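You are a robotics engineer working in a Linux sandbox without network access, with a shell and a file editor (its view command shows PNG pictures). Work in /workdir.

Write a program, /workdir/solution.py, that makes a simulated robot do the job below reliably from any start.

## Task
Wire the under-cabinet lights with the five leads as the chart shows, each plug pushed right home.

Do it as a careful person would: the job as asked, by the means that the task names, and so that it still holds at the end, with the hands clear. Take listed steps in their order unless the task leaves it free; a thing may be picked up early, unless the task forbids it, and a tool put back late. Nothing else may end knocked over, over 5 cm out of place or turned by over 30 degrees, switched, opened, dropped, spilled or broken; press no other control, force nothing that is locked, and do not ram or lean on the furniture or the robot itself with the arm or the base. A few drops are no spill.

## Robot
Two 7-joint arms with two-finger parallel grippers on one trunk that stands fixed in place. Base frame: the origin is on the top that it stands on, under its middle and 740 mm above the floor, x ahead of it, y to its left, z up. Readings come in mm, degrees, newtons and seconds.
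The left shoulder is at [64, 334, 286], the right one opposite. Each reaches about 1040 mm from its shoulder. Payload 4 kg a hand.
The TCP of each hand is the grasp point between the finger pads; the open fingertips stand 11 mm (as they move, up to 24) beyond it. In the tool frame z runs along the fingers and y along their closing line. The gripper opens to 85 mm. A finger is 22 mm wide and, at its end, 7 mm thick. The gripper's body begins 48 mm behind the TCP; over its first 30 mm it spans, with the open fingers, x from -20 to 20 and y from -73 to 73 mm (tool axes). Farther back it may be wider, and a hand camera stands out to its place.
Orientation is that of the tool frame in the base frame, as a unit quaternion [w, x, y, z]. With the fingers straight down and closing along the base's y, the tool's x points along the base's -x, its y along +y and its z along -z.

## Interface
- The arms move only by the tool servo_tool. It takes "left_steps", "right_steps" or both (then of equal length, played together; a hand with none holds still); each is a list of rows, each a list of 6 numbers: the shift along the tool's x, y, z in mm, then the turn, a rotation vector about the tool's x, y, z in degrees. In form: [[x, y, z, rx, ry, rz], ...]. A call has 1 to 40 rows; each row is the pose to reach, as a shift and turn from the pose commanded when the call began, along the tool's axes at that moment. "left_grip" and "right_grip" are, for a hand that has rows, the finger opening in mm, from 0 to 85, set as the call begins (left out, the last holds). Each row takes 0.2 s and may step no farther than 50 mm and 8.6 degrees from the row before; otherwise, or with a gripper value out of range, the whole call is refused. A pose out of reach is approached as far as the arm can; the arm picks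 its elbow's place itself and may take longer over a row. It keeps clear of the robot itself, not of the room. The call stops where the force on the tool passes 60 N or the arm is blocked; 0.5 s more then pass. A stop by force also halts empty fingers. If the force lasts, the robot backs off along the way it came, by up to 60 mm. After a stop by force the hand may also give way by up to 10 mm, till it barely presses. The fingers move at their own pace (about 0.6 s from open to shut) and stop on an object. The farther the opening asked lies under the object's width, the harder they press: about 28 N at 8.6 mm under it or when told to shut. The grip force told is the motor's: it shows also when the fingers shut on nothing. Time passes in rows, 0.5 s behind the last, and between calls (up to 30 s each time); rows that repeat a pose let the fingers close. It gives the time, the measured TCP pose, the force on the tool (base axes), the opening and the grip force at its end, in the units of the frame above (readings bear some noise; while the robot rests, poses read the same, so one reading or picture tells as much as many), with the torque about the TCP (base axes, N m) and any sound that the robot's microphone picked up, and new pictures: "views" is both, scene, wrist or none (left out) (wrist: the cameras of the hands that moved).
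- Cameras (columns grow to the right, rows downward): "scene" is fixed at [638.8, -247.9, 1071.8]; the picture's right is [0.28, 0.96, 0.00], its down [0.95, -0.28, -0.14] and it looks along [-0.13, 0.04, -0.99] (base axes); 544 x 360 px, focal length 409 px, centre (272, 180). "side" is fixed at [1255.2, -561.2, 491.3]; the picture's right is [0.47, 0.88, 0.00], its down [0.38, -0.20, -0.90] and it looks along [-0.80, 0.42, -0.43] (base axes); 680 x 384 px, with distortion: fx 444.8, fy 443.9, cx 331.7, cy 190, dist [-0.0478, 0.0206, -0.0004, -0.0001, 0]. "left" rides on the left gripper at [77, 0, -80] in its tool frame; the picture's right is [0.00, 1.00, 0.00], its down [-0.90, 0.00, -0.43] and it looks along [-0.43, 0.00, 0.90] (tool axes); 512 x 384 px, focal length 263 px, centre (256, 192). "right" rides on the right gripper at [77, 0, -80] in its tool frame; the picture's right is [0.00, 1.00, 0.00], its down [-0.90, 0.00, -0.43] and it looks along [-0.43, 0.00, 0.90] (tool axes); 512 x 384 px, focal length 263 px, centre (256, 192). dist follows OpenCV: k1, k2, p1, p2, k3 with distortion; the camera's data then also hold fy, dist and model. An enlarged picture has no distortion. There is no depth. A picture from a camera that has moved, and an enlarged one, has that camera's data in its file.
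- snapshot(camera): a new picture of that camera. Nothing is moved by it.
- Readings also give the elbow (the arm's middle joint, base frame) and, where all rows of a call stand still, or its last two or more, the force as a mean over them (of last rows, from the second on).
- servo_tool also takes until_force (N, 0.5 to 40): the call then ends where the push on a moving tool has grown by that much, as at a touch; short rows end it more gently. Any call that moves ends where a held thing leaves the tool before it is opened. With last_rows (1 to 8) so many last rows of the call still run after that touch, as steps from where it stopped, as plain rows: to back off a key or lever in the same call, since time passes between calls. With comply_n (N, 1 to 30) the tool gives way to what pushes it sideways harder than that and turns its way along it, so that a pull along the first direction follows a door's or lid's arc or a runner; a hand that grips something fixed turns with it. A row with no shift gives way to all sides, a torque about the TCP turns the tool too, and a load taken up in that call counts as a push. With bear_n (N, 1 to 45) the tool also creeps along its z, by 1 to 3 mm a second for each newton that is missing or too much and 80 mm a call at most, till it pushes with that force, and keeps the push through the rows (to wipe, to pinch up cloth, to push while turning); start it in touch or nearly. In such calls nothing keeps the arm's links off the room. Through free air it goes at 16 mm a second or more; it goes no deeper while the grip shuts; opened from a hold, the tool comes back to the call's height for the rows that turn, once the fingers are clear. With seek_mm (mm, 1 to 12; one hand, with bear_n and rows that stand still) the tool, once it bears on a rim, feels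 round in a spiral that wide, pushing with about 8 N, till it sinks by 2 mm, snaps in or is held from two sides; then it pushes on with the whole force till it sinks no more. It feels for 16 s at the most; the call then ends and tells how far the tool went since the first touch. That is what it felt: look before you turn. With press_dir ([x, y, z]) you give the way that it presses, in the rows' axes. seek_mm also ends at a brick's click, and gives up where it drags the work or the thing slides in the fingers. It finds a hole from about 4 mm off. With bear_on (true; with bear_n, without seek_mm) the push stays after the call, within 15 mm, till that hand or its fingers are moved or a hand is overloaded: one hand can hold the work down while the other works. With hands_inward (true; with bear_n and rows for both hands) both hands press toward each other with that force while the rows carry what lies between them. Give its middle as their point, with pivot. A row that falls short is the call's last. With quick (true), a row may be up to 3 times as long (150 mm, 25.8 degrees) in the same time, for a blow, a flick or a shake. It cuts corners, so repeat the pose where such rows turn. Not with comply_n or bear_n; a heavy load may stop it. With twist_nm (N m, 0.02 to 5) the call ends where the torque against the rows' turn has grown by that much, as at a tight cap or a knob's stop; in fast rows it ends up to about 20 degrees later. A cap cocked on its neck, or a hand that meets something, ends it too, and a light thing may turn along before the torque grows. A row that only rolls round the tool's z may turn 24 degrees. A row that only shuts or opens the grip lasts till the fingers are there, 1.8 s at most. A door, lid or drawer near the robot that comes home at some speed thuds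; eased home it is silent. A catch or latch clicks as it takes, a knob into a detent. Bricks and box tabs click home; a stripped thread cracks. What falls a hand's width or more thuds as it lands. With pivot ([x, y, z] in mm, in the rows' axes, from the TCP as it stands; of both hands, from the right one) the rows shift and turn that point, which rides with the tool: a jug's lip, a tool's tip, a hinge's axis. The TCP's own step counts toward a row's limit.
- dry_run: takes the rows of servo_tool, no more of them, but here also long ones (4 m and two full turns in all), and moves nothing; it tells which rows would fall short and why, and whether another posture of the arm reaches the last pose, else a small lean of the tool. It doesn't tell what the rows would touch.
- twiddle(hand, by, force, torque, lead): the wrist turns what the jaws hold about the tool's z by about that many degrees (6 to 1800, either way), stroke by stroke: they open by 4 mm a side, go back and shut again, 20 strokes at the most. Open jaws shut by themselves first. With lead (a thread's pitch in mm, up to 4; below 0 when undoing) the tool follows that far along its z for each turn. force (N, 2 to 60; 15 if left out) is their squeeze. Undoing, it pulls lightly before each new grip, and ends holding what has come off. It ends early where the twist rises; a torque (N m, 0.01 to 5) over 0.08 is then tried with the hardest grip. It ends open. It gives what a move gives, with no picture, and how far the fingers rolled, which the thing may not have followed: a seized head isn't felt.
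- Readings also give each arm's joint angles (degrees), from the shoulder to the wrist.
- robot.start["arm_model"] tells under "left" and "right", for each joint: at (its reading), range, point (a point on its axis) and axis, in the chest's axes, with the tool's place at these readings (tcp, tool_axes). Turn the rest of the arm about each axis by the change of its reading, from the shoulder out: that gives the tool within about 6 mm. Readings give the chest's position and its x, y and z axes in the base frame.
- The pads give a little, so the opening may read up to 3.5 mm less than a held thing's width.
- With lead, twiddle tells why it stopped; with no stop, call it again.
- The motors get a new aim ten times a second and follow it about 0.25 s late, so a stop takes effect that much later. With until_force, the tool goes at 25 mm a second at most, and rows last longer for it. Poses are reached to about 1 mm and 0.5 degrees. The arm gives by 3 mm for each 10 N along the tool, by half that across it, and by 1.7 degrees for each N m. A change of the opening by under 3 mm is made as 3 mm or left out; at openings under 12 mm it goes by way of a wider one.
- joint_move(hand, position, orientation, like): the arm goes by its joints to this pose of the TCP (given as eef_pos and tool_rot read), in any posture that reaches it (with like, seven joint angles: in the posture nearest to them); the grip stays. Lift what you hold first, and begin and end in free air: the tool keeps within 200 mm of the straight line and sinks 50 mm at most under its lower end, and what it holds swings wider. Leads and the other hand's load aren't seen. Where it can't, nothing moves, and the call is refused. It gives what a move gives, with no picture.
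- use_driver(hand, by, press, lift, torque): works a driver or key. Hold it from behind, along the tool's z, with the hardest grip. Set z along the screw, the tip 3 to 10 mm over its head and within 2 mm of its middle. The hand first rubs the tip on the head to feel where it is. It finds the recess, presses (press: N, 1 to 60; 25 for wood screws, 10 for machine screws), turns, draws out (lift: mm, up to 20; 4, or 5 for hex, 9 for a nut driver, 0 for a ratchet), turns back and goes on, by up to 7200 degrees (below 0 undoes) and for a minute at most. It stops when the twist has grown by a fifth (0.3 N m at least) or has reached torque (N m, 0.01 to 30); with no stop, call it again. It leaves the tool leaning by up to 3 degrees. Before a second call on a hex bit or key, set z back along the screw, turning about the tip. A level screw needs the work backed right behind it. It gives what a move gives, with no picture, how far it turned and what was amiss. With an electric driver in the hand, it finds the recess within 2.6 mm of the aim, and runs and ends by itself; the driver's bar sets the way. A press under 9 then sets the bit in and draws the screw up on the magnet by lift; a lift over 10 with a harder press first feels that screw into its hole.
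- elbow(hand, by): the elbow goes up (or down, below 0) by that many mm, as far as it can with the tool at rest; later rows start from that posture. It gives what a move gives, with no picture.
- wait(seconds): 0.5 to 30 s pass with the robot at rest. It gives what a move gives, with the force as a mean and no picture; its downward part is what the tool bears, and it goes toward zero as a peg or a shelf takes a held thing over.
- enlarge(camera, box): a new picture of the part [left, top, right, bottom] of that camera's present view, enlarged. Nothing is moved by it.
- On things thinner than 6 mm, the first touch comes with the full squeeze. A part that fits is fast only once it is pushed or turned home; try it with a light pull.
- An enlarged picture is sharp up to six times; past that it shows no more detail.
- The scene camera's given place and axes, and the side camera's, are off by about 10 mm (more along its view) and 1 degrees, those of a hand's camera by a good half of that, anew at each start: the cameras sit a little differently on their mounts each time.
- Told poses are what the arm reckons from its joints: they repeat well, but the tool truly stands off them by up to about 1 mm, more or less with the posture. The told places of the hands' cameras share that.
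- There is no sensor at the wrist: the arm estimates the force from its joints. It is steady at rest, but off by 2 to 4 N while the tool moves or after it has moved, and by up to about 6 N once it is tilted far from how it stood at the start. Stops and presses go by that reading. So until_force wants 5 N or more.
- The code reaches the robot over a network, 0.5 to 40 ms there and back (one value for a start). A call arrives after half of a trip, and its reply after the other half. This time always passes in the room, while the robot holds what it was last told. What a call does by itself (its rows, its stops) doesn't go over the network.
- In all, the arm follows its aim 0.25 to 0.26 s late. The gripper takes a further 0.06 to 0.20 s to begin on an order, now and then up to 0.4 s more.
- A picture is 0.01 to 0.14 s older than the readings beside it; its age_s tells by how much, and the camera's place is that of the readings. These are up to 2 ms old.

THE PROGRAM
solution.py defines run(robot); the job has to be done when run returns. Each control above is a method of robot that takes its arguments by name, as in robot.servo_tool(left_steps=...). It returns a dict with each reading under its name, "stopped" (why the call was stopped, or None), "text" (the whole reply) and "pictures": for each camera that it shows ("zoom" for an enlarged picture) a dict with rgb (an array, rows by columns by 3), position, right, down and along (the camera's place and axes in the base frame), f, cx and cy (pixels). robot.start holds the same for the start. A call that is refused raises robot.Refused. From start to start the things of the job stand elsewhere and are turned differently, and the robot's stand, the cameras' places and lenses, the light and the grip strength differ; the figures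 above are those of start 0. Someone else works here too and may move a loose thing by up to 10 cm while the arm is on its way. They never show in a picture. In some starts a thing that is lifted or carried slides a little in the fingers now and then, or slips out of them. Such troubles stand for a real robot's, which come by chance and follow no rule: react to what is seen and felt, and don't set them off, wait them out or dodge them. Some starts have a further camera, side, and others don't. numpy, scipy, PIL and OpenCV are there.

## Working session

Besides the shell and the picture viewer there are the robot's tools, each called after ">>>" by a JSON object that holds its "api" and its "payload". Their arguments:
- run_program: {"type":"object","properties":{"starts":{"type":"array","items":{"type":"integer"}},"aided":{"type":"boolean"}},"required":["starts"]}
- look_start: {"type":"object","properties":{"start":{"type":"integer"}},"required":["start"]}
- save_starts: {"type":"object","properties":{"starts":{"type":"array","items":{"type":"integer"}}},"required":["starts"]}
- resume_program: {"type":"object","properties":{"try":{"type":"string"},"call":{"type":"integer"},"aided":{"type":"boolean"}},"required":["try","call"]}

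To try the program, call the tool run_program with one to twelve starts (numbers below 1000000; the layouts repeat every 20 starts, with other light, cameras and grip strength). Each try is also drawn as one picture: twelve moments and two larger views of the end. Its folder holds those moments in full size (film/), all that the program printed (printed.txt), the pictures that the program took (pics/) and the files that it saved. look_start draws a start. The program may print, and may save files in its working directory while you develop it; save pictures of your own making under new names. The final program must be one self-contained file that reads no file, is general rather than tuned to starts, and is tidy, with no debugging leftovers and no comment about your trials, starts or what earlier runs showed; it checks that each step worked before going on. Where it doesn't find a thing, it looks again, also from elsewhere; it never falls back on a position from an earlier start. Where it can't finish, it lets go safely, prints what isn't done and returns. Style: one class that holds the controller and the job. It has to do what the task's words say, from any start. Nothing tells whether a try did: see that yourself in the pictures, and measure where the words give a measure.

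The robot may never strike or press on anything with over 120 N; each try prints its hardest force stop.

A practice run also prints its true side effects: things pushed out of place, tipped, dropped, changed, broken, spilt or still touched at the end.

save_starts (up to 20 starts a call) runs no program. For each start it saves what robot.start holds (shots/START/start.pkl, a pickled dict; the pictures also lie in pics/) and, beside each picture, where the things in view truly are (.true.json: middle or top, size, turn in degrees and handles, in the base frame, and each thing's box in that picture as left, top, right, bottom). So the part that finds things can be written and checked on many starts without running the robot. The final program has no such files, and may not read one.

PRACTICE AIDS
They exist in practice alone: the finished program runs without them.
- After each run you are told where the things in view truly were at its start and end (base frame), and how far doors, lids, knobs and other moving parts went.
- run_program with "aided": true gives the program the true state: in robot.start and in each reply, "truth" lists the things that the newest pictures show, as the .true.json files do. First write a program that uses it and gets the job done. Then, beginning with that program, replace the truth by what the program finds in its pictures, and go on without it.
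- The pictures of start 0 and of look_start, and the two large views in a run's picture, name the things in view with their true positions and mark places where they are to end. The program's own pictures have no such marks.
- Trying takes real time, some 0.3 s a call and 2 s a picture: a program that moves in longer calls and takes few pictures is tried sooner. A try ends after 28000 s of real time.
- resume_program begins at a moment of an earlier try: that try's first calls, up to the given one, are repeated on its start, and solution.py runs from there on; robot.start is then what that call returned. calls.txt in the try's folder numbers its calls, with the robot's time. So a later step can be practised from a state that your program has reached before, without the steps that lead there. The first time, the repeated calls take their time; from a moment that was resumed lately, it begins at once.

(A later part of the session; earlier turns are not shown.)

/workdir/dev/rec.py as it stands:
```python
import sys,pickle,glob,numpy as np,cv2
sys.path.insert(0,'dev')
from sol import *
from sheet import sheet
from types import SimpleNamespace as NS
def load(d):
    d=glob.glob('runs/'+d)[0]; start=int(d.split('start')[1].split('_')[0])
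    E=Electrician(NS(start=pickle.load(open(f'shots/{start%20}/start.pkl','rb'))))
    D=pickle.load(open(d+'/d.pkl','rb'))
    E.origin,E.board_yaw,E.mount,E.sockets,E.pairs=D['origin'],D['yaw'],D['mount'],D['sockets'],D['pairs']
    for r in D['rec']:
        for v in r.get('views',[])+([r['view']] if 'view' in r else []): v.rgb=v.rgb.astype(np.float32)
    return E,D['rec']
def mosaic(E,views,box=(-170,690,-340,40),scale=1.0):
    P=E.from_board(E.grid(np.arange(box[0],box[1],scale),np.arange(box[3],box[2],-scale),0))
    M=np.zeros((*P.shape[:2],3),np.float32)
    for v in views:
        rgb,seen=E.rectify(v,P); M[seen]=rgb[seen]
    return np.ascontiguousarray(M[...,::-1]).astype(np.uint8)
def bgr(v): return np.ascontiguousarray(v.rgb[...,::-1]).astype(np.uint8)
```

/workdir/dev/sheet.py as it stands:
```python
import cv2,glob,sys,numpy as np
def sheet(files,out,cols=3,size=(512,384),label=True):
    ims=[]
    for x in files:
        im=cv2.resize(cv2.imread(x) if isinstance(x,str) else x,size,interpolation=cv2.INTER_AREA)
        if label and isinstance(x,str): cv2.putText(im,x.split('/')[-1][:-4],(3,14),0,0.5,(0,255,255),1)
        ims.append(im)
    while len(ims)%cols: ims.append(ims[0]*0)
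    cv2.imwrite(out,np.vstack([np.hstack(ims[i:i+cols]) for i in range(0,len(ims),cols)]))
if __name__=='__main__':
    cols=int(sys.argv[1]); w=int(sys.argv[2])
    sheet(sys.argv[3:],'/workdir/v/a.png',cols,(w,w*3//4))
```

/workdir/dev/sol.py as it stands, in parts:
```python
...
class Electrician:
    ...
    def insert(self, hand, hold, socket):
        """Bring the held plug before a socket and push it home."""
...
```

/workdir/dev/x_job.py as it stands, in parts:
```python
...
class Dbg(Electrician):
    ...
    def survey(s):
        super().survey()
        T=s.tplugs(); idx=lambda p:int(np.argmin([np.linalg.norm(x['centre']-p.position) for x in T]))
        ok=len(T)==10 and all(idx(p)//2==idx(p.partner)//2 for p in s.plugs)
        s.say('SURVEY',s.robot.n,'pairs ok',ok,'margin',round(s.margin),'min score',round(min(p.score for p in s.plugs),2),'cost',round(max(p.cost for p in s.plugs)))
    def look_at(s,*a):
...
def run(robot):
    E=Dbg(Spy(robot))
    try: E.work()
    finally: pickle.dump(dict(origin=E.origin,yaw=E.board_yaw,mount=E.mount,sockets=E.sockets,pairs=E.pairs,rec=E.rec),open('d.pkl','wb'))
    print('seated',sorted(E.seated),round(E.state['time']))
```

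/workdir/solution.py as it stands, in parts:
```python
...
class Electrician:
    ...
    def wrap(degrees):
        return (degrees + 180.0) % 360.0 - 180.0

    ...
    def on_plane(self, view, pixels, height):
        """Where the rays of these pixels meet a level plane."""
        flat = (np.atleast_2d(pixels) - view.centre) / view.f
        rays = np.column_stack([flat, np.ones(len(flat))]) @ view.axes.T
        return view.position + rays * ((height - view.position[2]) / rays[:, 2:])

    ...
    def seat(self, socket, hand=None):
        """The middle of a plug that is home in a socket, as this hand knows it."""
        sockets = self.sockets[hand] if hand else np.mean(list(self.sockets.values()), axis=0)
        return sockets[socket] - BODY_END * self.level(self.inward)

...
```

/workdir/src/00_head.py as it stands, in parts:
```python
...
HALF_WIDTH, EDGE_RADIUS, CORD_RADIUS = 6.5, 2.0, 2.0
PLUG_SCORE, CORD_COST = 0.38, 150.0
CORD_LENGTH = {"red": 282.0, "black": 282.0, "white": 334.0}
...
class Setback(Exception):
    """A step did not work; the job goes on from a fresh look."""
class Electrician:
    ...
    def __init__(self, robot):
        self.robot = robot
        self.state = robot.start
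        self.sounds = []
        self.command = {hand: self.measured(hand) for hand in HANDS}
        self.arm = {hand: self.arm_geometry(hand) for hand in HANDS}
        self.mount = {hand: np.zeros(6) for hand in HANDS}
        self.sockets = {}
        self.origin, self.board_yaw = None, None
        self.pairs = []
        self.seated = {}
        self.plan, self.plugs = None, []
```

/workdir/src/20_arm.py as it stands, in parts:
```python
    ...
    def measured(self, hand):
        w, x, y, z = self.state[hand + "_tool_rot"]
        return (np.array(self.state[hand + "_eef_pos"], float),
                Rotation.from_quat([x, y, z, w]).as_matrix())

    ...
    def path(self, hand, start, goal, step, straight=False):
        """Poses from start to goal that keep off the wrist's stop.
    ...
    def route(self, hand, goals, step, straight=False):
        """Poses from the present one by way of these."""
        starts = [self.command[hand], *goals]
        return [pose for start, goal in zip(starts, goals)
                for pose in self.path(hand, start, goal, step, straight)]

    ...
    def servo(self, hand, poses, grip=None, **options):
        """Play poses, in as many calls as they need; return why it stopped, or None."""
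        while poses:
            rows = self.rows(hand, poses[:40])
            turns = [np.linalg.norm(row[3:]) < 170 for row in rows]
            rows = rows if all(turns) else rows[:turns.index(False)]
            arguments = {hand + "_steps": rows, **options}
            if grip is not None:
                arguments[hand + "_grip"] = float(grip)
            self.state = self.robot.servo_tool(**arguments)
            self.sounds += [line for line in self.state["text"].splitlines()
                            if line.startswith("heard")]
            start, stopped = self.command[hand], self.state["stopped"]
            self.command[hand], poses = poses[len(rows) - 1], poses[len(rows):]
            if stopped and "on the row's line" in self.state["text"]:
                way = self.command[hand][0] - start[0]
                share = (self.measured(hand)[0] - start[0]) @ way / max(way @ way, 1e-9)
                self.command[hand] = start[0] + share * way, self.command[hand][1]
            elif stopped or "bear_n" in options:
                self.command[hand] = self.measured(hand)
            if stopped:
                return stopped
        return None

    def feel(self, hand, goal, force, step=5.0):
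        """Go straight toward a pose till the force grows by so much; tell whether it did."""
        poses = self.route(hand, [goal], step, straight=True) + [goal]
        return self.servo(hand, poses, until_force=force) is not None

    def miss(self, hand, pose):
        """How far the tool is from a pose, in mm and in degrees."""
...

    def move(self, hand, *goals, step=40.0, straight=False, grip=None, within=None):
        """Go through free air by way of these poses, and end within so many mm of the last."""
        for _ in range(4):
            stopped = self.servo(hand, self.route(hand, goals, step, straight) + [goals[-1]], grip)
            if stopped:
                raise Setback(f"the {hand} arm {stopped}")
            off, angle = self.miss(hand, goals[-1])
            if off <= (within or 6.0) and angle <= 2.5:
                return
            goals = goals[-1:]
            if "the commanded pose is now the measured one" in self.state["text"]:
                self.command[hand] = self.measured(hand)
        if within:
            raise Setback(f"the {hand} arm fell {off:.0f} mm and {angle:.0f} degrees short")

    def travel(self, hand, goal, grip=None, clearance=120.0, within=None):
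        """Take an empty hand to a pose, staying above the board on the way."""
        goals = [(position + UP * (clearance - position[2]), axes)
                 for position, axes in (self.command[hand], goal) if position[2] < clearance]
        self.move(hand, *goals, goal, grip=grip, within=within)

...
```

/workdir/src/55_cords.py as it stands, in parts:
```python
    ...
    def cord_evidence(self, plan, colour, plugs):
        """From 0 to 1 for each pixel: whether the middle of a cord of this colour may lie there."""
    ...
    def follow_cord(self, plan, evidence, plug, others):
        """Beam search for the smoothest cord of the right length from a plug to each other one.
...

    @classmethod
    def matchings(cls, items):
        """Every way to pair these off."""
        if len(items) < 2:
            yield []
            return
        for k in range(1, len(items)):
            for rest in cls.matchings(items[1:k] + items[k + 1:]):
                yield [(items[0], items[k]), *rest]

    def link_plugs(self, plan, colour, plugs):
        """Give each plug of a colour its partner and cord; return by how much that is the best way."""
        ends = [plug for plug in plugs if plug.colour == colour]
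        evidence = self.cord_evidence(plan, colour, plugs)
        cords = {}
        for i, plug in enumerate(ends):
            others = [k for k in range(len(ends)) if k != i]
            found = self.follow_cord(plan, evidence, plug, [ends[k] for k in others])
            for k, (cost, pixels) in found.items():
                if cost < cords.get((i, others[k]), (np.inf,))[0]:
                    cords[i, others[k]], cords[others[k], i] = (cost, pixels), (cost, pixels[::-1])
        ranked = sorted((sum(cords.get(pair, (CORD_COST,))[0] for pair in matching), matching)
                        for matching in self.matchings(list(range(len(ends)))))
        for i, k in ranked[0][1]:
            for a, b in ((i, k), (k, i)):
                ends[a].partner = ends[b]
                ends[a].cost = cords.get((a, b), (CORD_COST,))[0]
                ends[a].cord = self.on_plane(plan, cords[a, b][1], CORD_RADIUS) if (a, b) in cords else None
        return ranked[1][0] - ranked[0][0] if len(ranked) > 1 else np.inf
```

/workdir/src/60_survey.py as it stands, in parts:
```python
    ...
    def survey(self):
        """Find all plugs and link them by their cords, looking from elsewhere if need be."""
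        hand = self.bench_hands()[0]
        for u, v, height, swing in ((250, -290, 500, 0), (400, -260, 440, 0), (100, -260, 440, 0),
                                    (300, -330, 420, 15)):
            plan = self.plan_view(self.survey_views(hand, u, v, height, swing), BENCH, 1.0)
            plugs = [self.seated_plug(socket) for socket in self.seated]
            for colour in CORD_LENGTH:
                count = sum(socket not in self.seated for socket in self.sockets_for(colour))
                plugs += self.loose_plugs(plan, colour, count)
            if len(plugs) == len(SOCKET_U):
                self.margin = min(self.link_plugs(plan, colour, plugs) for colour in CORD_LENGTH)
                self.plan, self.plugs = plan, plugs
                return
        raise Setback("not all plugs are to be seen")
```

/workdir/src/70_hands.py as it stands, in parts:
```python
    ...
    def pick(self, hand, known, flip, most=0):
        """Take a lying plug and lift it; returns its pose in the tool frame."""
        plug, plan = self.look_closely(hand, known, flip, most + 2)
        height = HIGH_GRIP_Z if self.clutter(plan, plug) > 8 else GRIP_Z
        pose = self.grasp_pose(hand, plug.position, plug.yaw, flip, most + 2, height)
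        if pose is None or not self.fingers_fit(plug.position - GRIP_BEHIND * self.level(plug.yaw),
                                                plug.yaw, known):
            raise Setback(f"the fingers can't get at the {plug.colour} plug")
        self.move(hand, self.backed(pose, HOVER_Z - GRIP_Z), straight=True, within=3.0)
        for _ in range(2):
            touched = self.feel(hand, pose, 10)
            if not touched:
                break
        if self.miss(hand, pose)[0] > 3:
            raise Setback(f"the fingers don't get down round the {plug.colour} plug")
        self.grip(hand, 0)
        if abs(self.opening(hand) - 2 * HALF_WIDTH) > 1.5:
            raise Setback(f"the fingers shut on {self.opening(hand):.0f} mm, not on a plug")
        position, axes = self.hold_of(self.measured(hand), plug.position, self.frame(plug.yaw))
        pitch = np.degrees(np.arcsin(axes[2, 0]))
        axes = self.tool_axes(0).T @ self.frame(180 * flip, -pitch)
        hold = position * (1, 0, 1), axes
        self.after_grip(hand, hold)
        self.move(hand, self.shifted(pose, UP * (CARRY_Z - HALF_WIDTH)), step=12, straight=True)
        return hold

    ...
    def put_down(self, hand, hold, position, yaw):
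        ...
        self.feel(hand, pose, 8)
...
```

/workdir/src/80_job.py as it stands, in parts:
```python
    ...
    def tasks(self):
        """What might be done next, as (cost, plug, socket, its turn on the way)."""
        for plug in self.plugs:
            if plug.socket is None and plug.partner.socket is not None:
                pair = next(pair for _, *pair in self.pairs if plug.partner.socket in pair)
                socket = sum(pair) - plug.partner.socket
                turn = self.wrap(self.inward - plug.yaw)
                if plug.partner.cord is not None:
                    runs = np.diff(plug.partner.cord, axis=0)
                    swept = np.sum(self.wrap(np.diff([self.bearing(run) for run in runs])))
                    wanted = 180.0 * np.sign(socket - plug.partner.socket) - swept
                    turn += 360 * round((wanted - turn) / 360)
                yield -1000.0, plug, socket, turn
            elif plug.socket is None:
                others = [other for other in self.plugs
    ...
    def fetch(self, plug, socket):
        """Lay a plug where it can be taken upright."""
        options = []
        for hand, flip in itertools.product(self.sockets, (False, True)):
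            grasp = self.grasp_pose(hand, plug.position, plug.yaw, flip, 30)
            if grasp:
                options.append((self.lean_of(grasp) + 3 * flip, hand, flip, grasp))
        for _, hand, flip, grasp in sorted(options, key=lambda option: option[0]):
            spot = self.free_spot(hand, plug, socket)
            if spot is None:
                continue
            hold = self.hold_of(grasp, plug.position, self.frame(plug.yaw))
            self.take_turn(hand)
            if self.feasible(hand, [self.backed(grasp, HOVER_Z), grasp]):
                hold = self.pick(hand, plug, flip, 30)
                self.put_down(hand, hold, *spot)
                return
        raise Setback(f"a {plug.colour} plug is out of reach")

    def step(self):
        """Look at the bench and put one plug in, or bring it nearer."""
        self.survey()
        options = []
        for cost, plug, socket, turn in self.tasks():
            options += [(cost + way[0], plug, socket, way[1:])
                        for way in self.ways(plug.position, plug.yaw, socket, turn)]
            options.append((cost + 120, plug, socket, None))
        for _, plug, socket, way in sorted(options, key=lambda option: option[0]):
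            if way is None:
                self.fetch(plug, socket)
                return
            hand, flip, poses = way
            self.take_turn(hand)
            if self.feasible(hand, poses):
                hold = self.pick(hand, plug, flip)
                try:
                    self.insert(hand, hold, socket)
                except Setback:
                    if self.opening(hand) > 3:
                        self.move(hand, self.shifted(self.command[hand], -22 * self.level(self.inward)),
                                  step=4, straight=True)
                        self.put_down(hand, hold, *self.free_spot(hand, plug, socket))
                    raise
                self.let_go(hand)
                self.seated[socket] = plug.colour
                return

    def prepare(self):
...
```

```bash
cd /workdir; python3 - <<'E'
import sys; sys.path.insert(0,'dev')
from rec import *
E,R=load('011_start24')
S=[r for r in R if r['kind']=='survey']
ims=[mosaic(E,S[k]['views'],(130,600,-260,30),0.8) for k in (1,3,4,13,14,17)]
cv2.imwrite('v/a.png',np.vstack([np.hstack(ims[:3]),np.hstack(ims[3:])]))
E
```

```text
Traceback (most recent call last):
  File "<stdin>", line 5, in <module>
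IndexError: list index out of range
```

View /workdir/v/a.png

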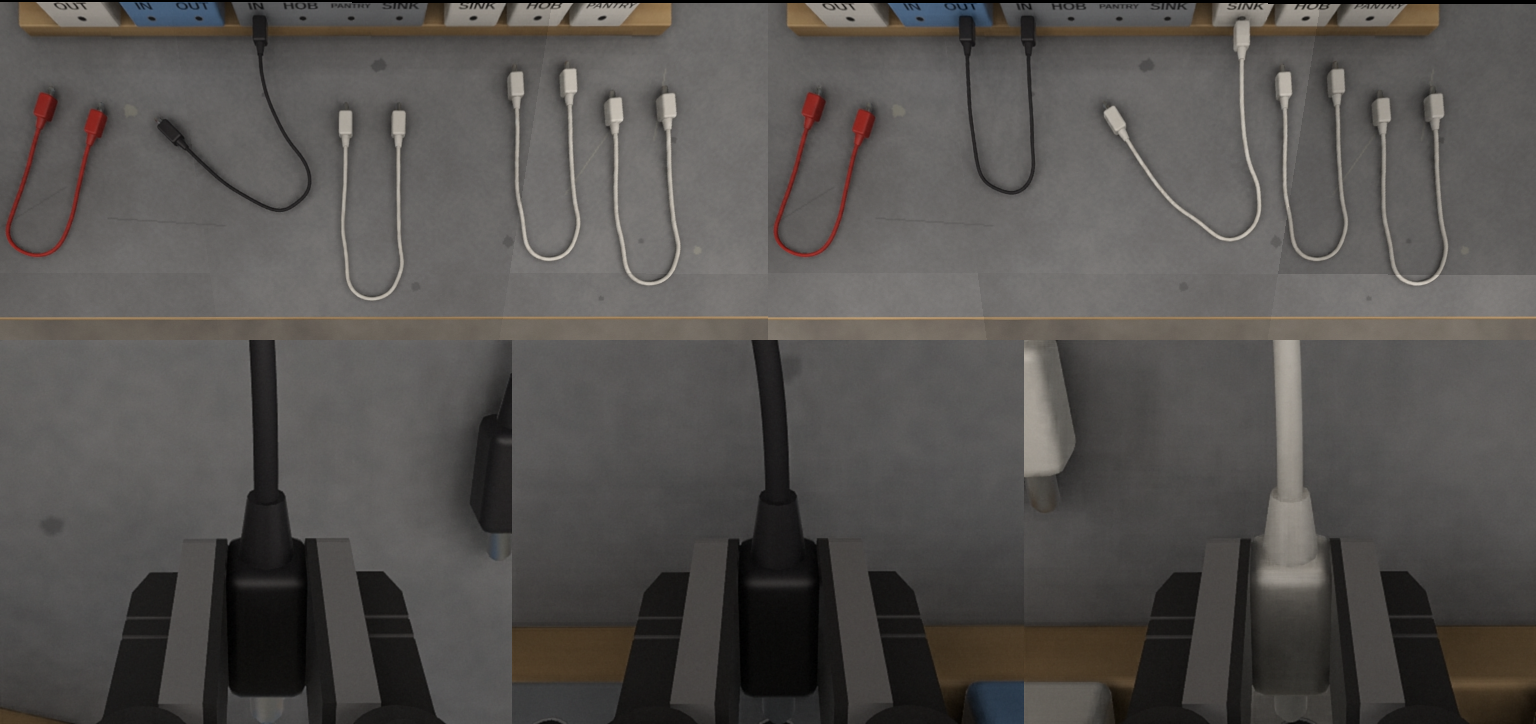

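```bash
cd /workdir; python3 - <<'E'
import sys; sys.path.insert(0,'dev')
from rec import *
E,R=load('011_start24')
S=[r for r in R if r['kind']=='survey']; print([r['n'] for r in S])
ims=[mosaic(E,S[k]['views'],(130,600,-260,30),0.9) for k in (1,3,4,12,13,16)]
cv2.imwrite('v/a.png',np.vstack([np.hstack(ims[:3]),np.hstack(ims[3:])]))
E
```

```text
[33, 58, 83, 108, 133, 158, 183, 208, 226, 243, 270, 287, 308, 333, 355, 384, 419]
```

View /workdir/v/a.png

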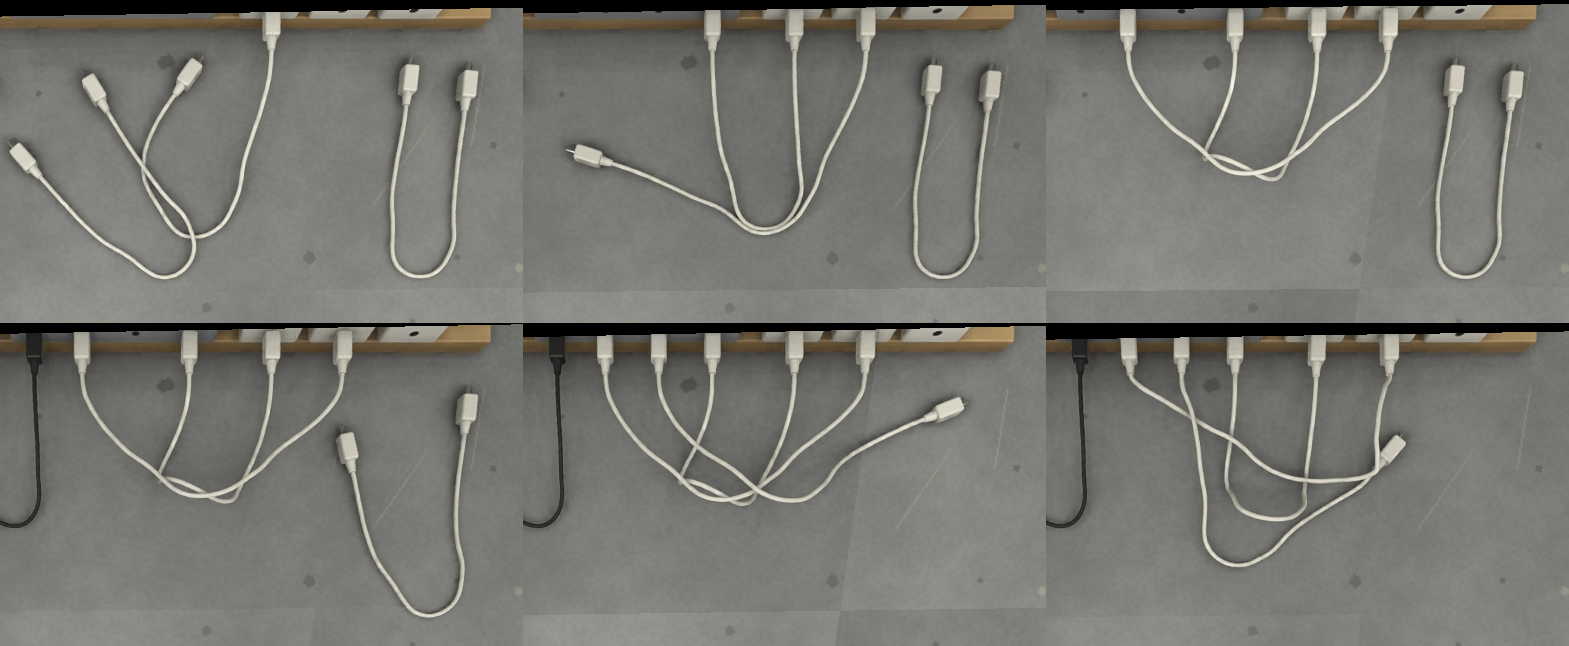

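```bash
cd /workdir; python3 - <<'E'
p='/workdir/src/20_arm.py'; s=open(p).read()
old=s[s.index("            start, stopped = self.command[hand]"):s.index("    def feel(")]
new='''            self.command[hand], poses = poses[len(rows) - 1], poses[len(rows):]
            if self.state["stopped"] or "bear_n" in options:
                self.command[hand] = self.measured(hand)
                return self.state["stopped"]
        return None

'''
s=s.replace(old,new)
old=s[s.index("    def move("):s.index("    def travel(")]
new='''    def move(self, hand, *goals, step=40.0, straight=False, grip=None, within=None):
        """Go through free air by way of these poses, and end within so many mm of the last."""
        for _ in range(4):
            stopped = self.servo(hand, self.route(hand, goals, step, straight) + [goals[-1]], grip)
            if stopped:
                raise Setback(f"the {hand} arm {stopped}")
            off, angle = self.miss(hand, goals[-1])
            if off > 1.5 or angle > 0.6:
                self.command[hand] = self.measured(hand)
            if off <= (within or 6.0) and angle <= (within or 6.0) / 2:
                return
            goals = goals[-1:]
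        if within and (off > within + 2 or angle > 3):
            raise Setback(f"the {hand} arm fell {off:.0f} mm and {angle:.0f} degrees short")

'''
s=s.replace(old,new)
open(p,'w').write(s)

p='/workdir/src/55_cords.py'; s=open(p).read()
old=s[s.index("    @classmethod\n    def matchings"):]
new='''    @classmethod
    def matchings(cls, items):
        """Every way to pair these off."""
        if not items:
            yield ()
        for k in range(1, len(items)):
            for rest in cls.matchings(items[1:k] + items[k + 1:]):
                yield ((items[0], items[k]), *rest)

    def counterpart(self, socket):
        """The socket that the chart joins to this one."""
        return next(sum(pair) - socket for _, *pair in self.pairs if socket in pair)

    def trace_cords(self, plan, plugs, ends):
        """The best cord between each two of these ends, as {(i, k): (cost, pixels)}."""
        evidence = self.cord_evidence(plan, ends[0].colour, plugs)
        unwired = [k for k, end in enumerate(ends)
                   if end.socket is None or self.counterpart(end.socket) not in self.seated]
        cords = {}
        for i in unwired:
            others = [k for k in unwired if k != i]
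            found = self.follow_cord(plan, evidence, ends[i], [ends[k] for k in others])
            for k, (cost, pixels) in found.items():
                if cost < cords.get((i, others[k]), (np.inf,))[0]:
                    cords[i, others[k]], cords[others[k], i] = (cost, pixels), (cost, pixels[::-1])
        return cords

    def recall(self, ends):
        """What earlier looks hold against each matching of these ends; most plugs stay put."""
        orders = range(len(ends))
        if ends[0].colour not in self.beliefs:
            def apart(i, k):
                return (np.linalg.norm(ends[i].position - ends[k].position) / 40
                        + abs(self.wrap(ends[i].yaw - ends[k].yaw)) / 15)
            return {m: sum(apart(*pair) for pair in m) for m in self.matchings(tuple(orders))}
        places, doubts = self.beliefs[ends[0].colour]
        moved = np.linalg.norm(np.array(places)[:, None] - [end.position for end in ends], axis=2)
        unlikely = 10 * np.clip(moved / 8 - 0.5, 0, 1) + moved / 8
        recalled = {}
        for order in itertools.permutations(orders):
            motion = unlikely[orders, order].sum()
            for matching, doubt in doubts.items():
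                now = tuple(sorted(tuple(sorted((order[i], order[k]))) for i, k in matching))
                recalled[now] = min(recalled.get(now, np.inf), motion + doubt)
        return recalled

    def link_plugs(self, plan, plugs, colour):
        """Give each plug of a colour its partner and cord; return what tells against each matching."""
        ends = [plug for plug in plugs if plug.colour == colour]
        cords = self.trace_cords(plan, plugs, ends)

        def cost(i, k):
            wanted = [self.counterpart(ends[n].socket) for n in (i, k) if ends[n].socket is not None]
            if len(wanted) == 2 or any(socket in self.seated for socket in wanted):
                return 0.0 if ends[k].socket is not None and wanted[0] == ends[k].socket else 1e4
            return cords.get((i, k), (CORD_COST,))[0]

        doubts = {matching: doubt + sum(cost(*pair) for pair in matching)
                  for matching, doubt in self.recall(ends).items()}
        best = min(doubts, key=doubts.get)
        doubts = {matching: doubt - doubts[best] for matching, doubt in doubts.items()}
        for i, k in (*best, *(pair[::-1] for pair in best)):
            ends[i].partner = ends[k]
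            ends[i].cord = self.on_plane(plan, cords[i, k][1], CORD_RADIUS) if (i, k) in cords else None
            ends[i].certainty = min((doubt for matching, doubt in doubts.items()
                                     if (min(i, k), max(i, k)) not in matching), default=np.inf)
        return doubts

    def remember(self, plug, place):
        """Keep what is known of the pairs for the next look, with a plug gone to a new place."""
        places = [place if end is plug else end.position
                  for end in self.plugs if end.colour == plug.colour]
        self.beliefs[plug.colour] = places, self.doubts[plug.colour]

'''
s=s.replace(old,new)
open(p,'w').write(s)
p='/workdir/src/60_survey.py'; s=open(p).read()
s=s.replace("self.margin = min(self.link_plugs(plan, colour, plugs) for colour in CORD_LENGTH)","self.doubts = {colour: self.link_plugs(plan, plugs, colour) for colour in CORD_LENGTH}")
open(p,'w').write(s)
p='/workdir/src/00_head.py'; s=open(p).read()
s=s.replace("        self.plan, self.plugs = None, []\n","        self.plan, self.plugs = None, []\n        self.doubts, self.beliefs = {}, {}\n")
open(p,'w').write(s)
p='/workdir/src/80_job.py'; s=open(p).read()
s=s.replace('''                pair = next(pair for _, *pair in self.pairs if plug.partner.socket in pair)
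                socket = sum(pair) - plug.partner.socket
''','''                socket = self.counterpart(plug.partner.socket)
''')
s=s.replace('''                self.put_down(hand, hold, *spot)
''','''                self.put_down(hand, hold, *spot)
                self.remember(plug, spot[0])
''')
s=s.replace('''                self.seated[socket] = plug.colour
''','''                self.seated[socket] = plug.colour
                self.remember(plug, self.seat(socket))
''')
open(p,'w').write(s)
p='/workdir/src/70_hands.py'; s=open(p).read()
s=s.replace("straight=True, within=3.0)","straight=True, within=1.6)")
open(p,'w').write(s)
p='/workdir/dev/x_job.py'; s=open(p).read()
s=s.replace("'margin',round(s.margin),","'margin',round(min(9999,min(p.certainty for p in s.plugs))),").replace(",'cost',round(max(p.cost for p in s.plugs))","")
s=s.replace("    print('seated',sorted(E.seated),round(E.state['time']))","    robot.snapshot(camera='scene'); print('seated',sorted(E.seated),round(E.state['time']))")
open(p,'w').write(s)
E
dev/build.sh x_job; python3 -c "import ast;ast.parse(open('solution.py').read())"
```

```text
(no output)
```

>>> {"api": "run_program", "payload": {"starts": [40,41,42,43,45,47], "aided": true}}

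```text
start 40: the program ran to its end; ended at 496 s after 377 calls; force stops 0; side effects: none; picture: runs/012_start40/film.png
truly, at the start (base frame, mm): red lead middle [216.0, -248.0, 3.0]; red plug middle [199.0, -158.0, 7.0], turned -6.0 degrees; red plug middle [251.0, -163.0, 7.0], turned -6.0 degrees; black lead middle [395.0, -314.0, 3.0]; black plug middle [412.0, -224.0, 7.0], turned -27.0 degrees; black plug middle [458.0, -248.0, 7.0], turned -27.0 degrees; white lead middle [538.0, -254.0, 3.0]; white plug middle [562.0, -152.0, 7.0], turned -28.0 degrees; white plug middle [608.0, -177.0, 7.0], turned -28.0 degrees; white lead middle [627.0, -351.0, 3.0]; white plug middle [595.0, -252.0, 7.0], turned 3.0 degrees; white plug middle [647.0, -249.0, 7.0], turned 3.0 degrees; white lead middle [726.0, -380.0, 2.0]; white plug middle [760.0, -281.0, 7.0], turned -34.0 degrees; white plug middle [803.0, -310.0, 7.0], turned -34.0 degrees; wiring chart middle [555.0, 297.0, 133.0], turned -3.0 degrees
truly, at the end (base frame, mm): red lead middle [332.0, -208.0, 18.0]; red plug middle [300.0, -122.0, 33.0], turned 0.0 degrees; red plug middle [365.0, -123.0, 33.0], turned 0.0 degrees; black lead middle [438.0, -208.0, 18.0]; black plug middle [409.0, -122.0, 33.0], turned 0.0 degrees; black plug middle [466.0, -122.0, 33.0], turned 0.0 degrees; white lead middle [633.0, -221.0, 16.0]; white plug middle [596.0, -122.0, 33.0], turned 0.0 degrees; white plug middle [665.0, -122.0, 33.0], turned 0.0 degrees; white lead middle [615.0, -206.0, 21.0]; white plug middle [506.0, -122.0, 33.0], turned 1.0 degrees; white plug middle [725.0, -122.0, 33.0], turned -1.0 degrees; white lead middle [667.0, -202.0, 23.0]; white plug middle [551.0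, -122.0, 33.0], turned 1.0 degrees; white plug middle [785.0, -122.0, 33.0], turned 0.0 degrees; wiring chart middle [555.0, 297.0, 133.0], turned -3.0 degrees
the plug does not go home
the plug does not go home
seated [0, 1, 2, 3, 4, 5, 6, 7, 8, 9] 496

start 41: the program ran to its end; ended at 564 s after 552 calls; force stops 0; side effects: none; picture: runs/012_start41/film.png
truly, at the start (base frame, mm): red lead middle [290.0, -267.0, 3.0]; red plug middle [237.0, -193.0, 7.0], turned 19.0 degrees; red plug middle [287.0, -176.0, 7.0], turned 19.0 degrees; black lead middle [366.0, -289.0, 3.0]; black plug middle [377.0, -198.0, 7.0], turned -23.0 degrees; black plug middle [425.0, -219.0, 7.0], turned -23.0 degrees; white lead middle [634.0, -259.0, 3.0]; white plug middle [566.0, -180.0, 7.0], turned 25.0 degrees; white plug middle [613.0, -157.0, 7.0], turned 25.0 degrees; white lead middle [666.0, -288.0, 4.0]; white plug middle [663.0, -182.0, 7.0], turned -12.0 degrees; white plug middle [714.0, -197.0, 7.0], turned -14.0 degrees; white lead middle [899.0, -340.0, 3.0]; white plug middle [833.0, -259.0, 7.0], turned 24.0 degrees; white plug middle [881.0, -237.0, 7.0], turned 24.0 degrees; wiring chart middle [488.0, 330.0, 133.0], turned -1.0 degrees
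truly, at the end (base frame, mm): red lead middle [333.0, -208.0, 17.0]; red plug middle [300.0, -123.0, 33.0], turned 0.0 degrees; red plug middle [365.0, -122.0, 33.0], turned 0.0 degrees; black lead middle [438.0, -208.0, 18.0]; black plug middle [409.0, -122.0, 33.0], turned 0.0 degrees; black plug middle [466.0, -122.0, 33.0], turned 0.0 degrees; white lead middle [626.0, -202.0, 7.0]; white plug middle [552.0, -128.0, 7.0], turned 31.0 degrees; white plug middle [574.0, -122.0, 7.0], turned 53.0 degrees; white lead middle [617.0, -205.0, 16.0]; white plug middle [506.0, -122.0, 33.0], turned 1.0 degrees; white plug middle [725.0, -122.0, 33.0], turned 0.0 degrees; white lead middle [628.0, -221.0, 18.0]; white plug middle [596.0, -122.0, 33.0], turned 0.0 degrees; white plug middle [665.0, -122.0, 33.0], turned 0.0 degrees; wiring chart middle [488.0, 330.0, 133.0], turned -1.0 degrees
the plug does not go home
the plug does not go home
the plug does not go home
not all plugs are to be seen
not all plugs are to be seen
not all plugs are to be seen
not all plugs are to be seen
the white plug is no longer where it was
seated [0, 1, 2, 3, 4, 6, 7, 8] 564

start 42: the program ran to its end; ended at 655 s after 505 calls; force stops 0; side effects: none; picture: runs/012_start42/film.png
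truly, at the start (base frame, mm): red lead middle [331.0, -333.0, 3.0]; red plug middle [272.0, -263.0, 7.0], turned 23.0 degrees; red plug middle [320.0, -242.0, 7.0], turned 23.0 degrees; black lead middle [367.0, -251.0, 3.0]; black plug middle [316.0, -175.0, 7.0], turned 17.0 degrees; black plug middle [366.0, -160.0, 7.0], turned 17.0 degrees; white lead middle [502.0, -292.0, 3.0]; white plug middle [456.0, -199.0, 7.0], turned 12.0 degrees; white plug middle [507.0, -189.0, 7.0], turned 12.0 degrees; white lead middle [628.0, -262.0, 3.0]; white plug middle [642.0, -159.0, 7.0], turned -23.0 degrees; white plug middle [690.0, -179.0, 7.0], turned -23.0 degrees; white lead middle [812.0, -341.0, 3.0]; white plug middle [794.0, -239.0, 7.0], turned -5.0 degrees; white plug middle [846.0, -243.0, 7.0], turned -5.0 degrees; wiring chart middle [563.0, 298.0, 133.0], turned -4.0 degrees
truly, at the end (base frame, mm): red lead middle [336.0, -208.0, 18.0]; red plug middle [300.0, -123.0, 33.0], turned 0.0 degrees; red plug middle [365.0, -122.0, 33.0], turned 0.0 degrees; black lead middle [438.0, -208.0, 18.0]; black plug middle [409.0, -122.0, 33.0], turned 0.0 degrees; black plug middle [466.0, -122.0, 33.0], turned 0.0 degrees; white lead middle [632.0, -215.0, 22.0]; white plug middle [507.0, -123.0, 33.0], turned 2.0 degrees; white plug middle [731.0, -160.0, 7.0], turned -11.0 degrees; white lead middle [630.0, -221.0, 16.0]; white plug middle [596.0, -122.0, 33.0], turned 0.0 degrees; white plug middle [665.0, -123.0, 33.0], turned 0.0 degrees; white lead middle [623.0, -256.0, 12.0]; white plug middle [551.0, -122.0, 33.0], turned 0.0 degrees; white plug middle [777.0, -287.0, 7.0], turned -85.0 degrees; wiring chart middle [563.0, 298.0, 133.0], turned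 -4.0 degrees
the plug does not go home
the plug does not go home
the plug does not go home
the plug does not go home
the right arm stopped in row 2 (right hand): the arm was blocked; the commanded pose is now the measured one
the fingers shut on 2 mm, not on a plug
seated [0, 1, 2, 3, 4, 5, 6, 7, 8] 655

start 43: the program ran to its end; ended at 429 s after 376 calls; force stops 0; side effects: none; picture: runs/012_start43/film.png
truly, at the start (base frame, mm): red lead middle [753.0, 323.0, 3.0]; red plug middle [745.0, 232.0, 7.0], turned 158.0 degrees; red plug middle [697.0, 252.0, 7.0], turned 158.0 degrees; black lead middle [532.0, 314.0, 3.0]; black plug middle [569.0, 230.0, 7.0], turned -173.0 degrees; black plug middle [518.0, 223.0, 7.0], turned -172.0 degrees; white lead middle [508.0, 254.0, 4.0]; white plug middle [523.0, 150.0, 7.0], turned 173.0 degrees; white plug middle [471.0, 157.0, 7.0], turned 173.0 degrees; white lead middle [274.0, 263.0, 3.0]; white plug middle [327.0, 177.0, 7.0], turned -157.0 degrees; white plug middle [279.0, 157.0, 7.0], turned -157.0 degrees; white lead middle [214.0, 357.0, 3.0]; white plug middle [232.0, 254.0, 7.0], turned 175.0 degrees; white plug middle [180.0, 259.0, 7.0], turned 175.0 degrees; wiring chart middle [602.0, -296.0, 133.0], turned -178.0 degrees
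truly, at the end (base frame, mm): red lead middle [667.0, 208.0, 18.0]; red plug middle [700.0, 122.0, 33.0], turned -180.0 degrees; red plug middle [635.0, 122.0, 33.0], turned -180.0 degrees; black lead middle [564.0, 231.0, 11.0]; black plug middle [591.0, 122.0, 33.0], turned 180.0 degrees; black plug middle [455.0, 205.0, 7.0], turned 122.0 degrees; white lead middle [388.0, 203.0, 21.0]; white plug middle [493.0, 124.0, 32.0], turned -178.0 degrees; white plug middle [275.0, 122.0, 33.0], turned 179.0 degrees; white lead middle [380.0, 220.0, 16.0]; white plug middle [404.0, 122.0, 33.0], turned -180.0 degrees; white plug middle [335.0, 122.0, 33.0], turned 180.0 degrees; white lead middle [214.0, 357.0, 3.0]; white plug middle [232.0, 254.0, 7.0], turned 175.0 degrees; white plug middle [180.0, 259.0, 7.0], turned 175.0 degrees
the fingers don't get down round the black plug
the fingers don't get down round the black plug
the fingers don't get down round the black plug
the fingers don't get down round the black plug
the fingers don't get down round the black plug
the fingers don't get down round the black plug
the fingers don't get down round the black plug
the fingers don't get down round the black plug
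the fingers don't get down round the black plug
the fingers don't get down round the black plug
the fingers don't get down round the black plug
seated [0, 1, 2, 4, 6, 7, 8] 428

start 45: the program crashed; ended at 35 s after 17 calls; force stops 0; side effects: none; picture: runs/012_start45/film.png
truly, at the start (base frame, mm): red lead middle [210.0, -336.0, 3.0]; red plug middle [231.0, -247.0, 7.0], turned -30.0 degrees; red plug middle [276.0, -273.0, 7.0], turned -30.0 degrees; black lead middle [353.0, -283.0, 3.0]; black plug middle [343.0, -192.0, 7.0], turned -11.0 degrees; black plug middle [394.0, -202.0, 7.0], turned -11.0 degrees; white lead middle [628.0, -279.0, 3.0]; white plug middle [571.0, -192.0, 7.0], turned 19.0 degrees; white plug middle [620.0, -175.0, 7.0], turned 19.0 degrees; white lead middle [700.0, -278.0, 3.0]; white plug middle [682.0, -176.0, 7.0], turned -5.0 degrees; white plug middle [734.0, -180.0, 7.0], turned -5.0 degrees; white lead middle [778.0, -258.0, 3.0]; white plug middle [803.0, -157.0, 7.0], turned -28.0 degrees; white plug middle [848.0, -181.0, 7.0], turned -28.0 degrees; wiring chart middle [528.0, 296.0, 133.0], turned 0.0 degrees
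truly, at the end (base frame, mm): red lead middle [210.0, -336.0, 3.0]; red plug middle [231.0, -247.0, 7.0], turned -30.0 degrees; red plug middle [276.0, -273.0, 7.0], turned -30.0 degrees; black lead middle [353.0, -283.0, 3.0]; black plug middle [343.0, -192.0, 7.0], turned -11.0 degrees; black plug middle [394.0, -202.0, 7.0], turned -11.0 degrees; white lead middle [628.0, -279.0, 3.0]; white plug middle [571.0, -192.0, 7.0], turned 19.0 degrees; white plug middle [620.0, -175.0, 7.0], turned 19.0 degrees; white lead middle [700.0, -278.0, 3.0]; white plug middle [682.0, -176.0, 7.0], turned -5.0 degrees; white plug middle [734.0, -180.0, 7.0], turned -5.0 degrees; white lead middle [778.0, -258.0, 3.0]; white plug middle [803.0, -157.0, 7.0], turned -28.0 degrees; white plug middle [848.0, -181.0, 7.0], turned -28.0 degrees; wiring chart middle [528.0, 296.0, 133.0], turned 0.0 degrees
Traceback (most recent call last):
  File "solution.py", line 1273, in run
    try: E.work()
         ~~~~~~^^
  File "solution.py", line 1197, in work
    self.prepare()
    ~~~~~~~~~~~~^^
  File "solution.py", line 1192, in prepare
    views = [view for hand in reversed(self.bench_hands()) for view in self.calibrate(hand)]
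                                                                       ~~~~~~~~~~~~~~^^^^^^
  File "solution.py", line 551, in calibrate
    raise Setback(f"the {hand} camera does not make out the sockets")
<run_path>.Setback: the left camera does not make out the sockets

start 47: the program ran to its end; ended at 439 s after 342 calls; force stops 0; side effects: none; picture: runs/012_start47/film.png
truly, at the start (base frame, mm): red lead middle [662.0, 348.0, 3.0]; red plug middle [718.0, 277.0, 7.0], turned -158.0 degrees; red plug middle [670.0, 257.0, 7.0], turned -158.0 degrees; black lead middle [514.0, 266.0, 3.0]; black plug middle [578.0, 200.0, 7.0], turned -153.0 degrees; black plug middle [531.0, 176.0, 7.0], turned -153.0 degrees; white lead middle [374.0, 260.0, 3.0]; white plug middle [449.0, 189.0, 7.0], turned -148.0 degrees; white plug middle [405.0, 161.0, 7.0], turned -148.0 degrees; white lead middle [250.0, 299.0, 5.0]; white plug middle [305.0, 209.0, 7.0], turned -161.0 degrees; white plug middle [262.0, 199.0, 7.0], turned -158.0 degrees; white lead middle [227.0, 294.0, 4.0]; white plug middle [198.0, 194.0, 7.0], turned 148.0 degrees; white plug middle [153.0, 222.0, 7.0], turned 152.0 degrees
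truly, at the end (base frame, mm): red lead middle [664.0, 207.0, 18.0]; red plug middle [700.0, 122.0, 33.0], turned -180.0 degrees; red plug middle [635.0, 122.0, 33.0], turned -180.0 degrees; black lead middle [562.0, 208.0, 18.0]; black plug middle [591.0, 122.0, 33.0], turned 180.0 degrees; black plug middle [534.0, 122.0, 33.0], turned -180.0 degrees; white lead middle [369.0, 220.0, 14.0]; white plug middle [404.0, 122.0, 33.0], turned -180.0 degrees; white plug middle [335.0, 122.0, 33.0], turned 180.0 degrees; white lead middle [390.0, 186.0, 25.0]; white plug middle [494.0, 122.0, 33.0], turned -179.0 degrees; white plug middle [276.0, 122.0, 33.0], turned 178.0 degrees; white lead middle [335.0, 193.0, 27.0]; white plug middle [449.0, 122.0, 33.0], turned -180.0 degrees; white plug middle [215.0, 122.0, 33.0], turned 180.0 degrees
the plug does not go home
seated [0, 1, 2, 3, 4, 5, 6, 7, 8, 9] 438
```

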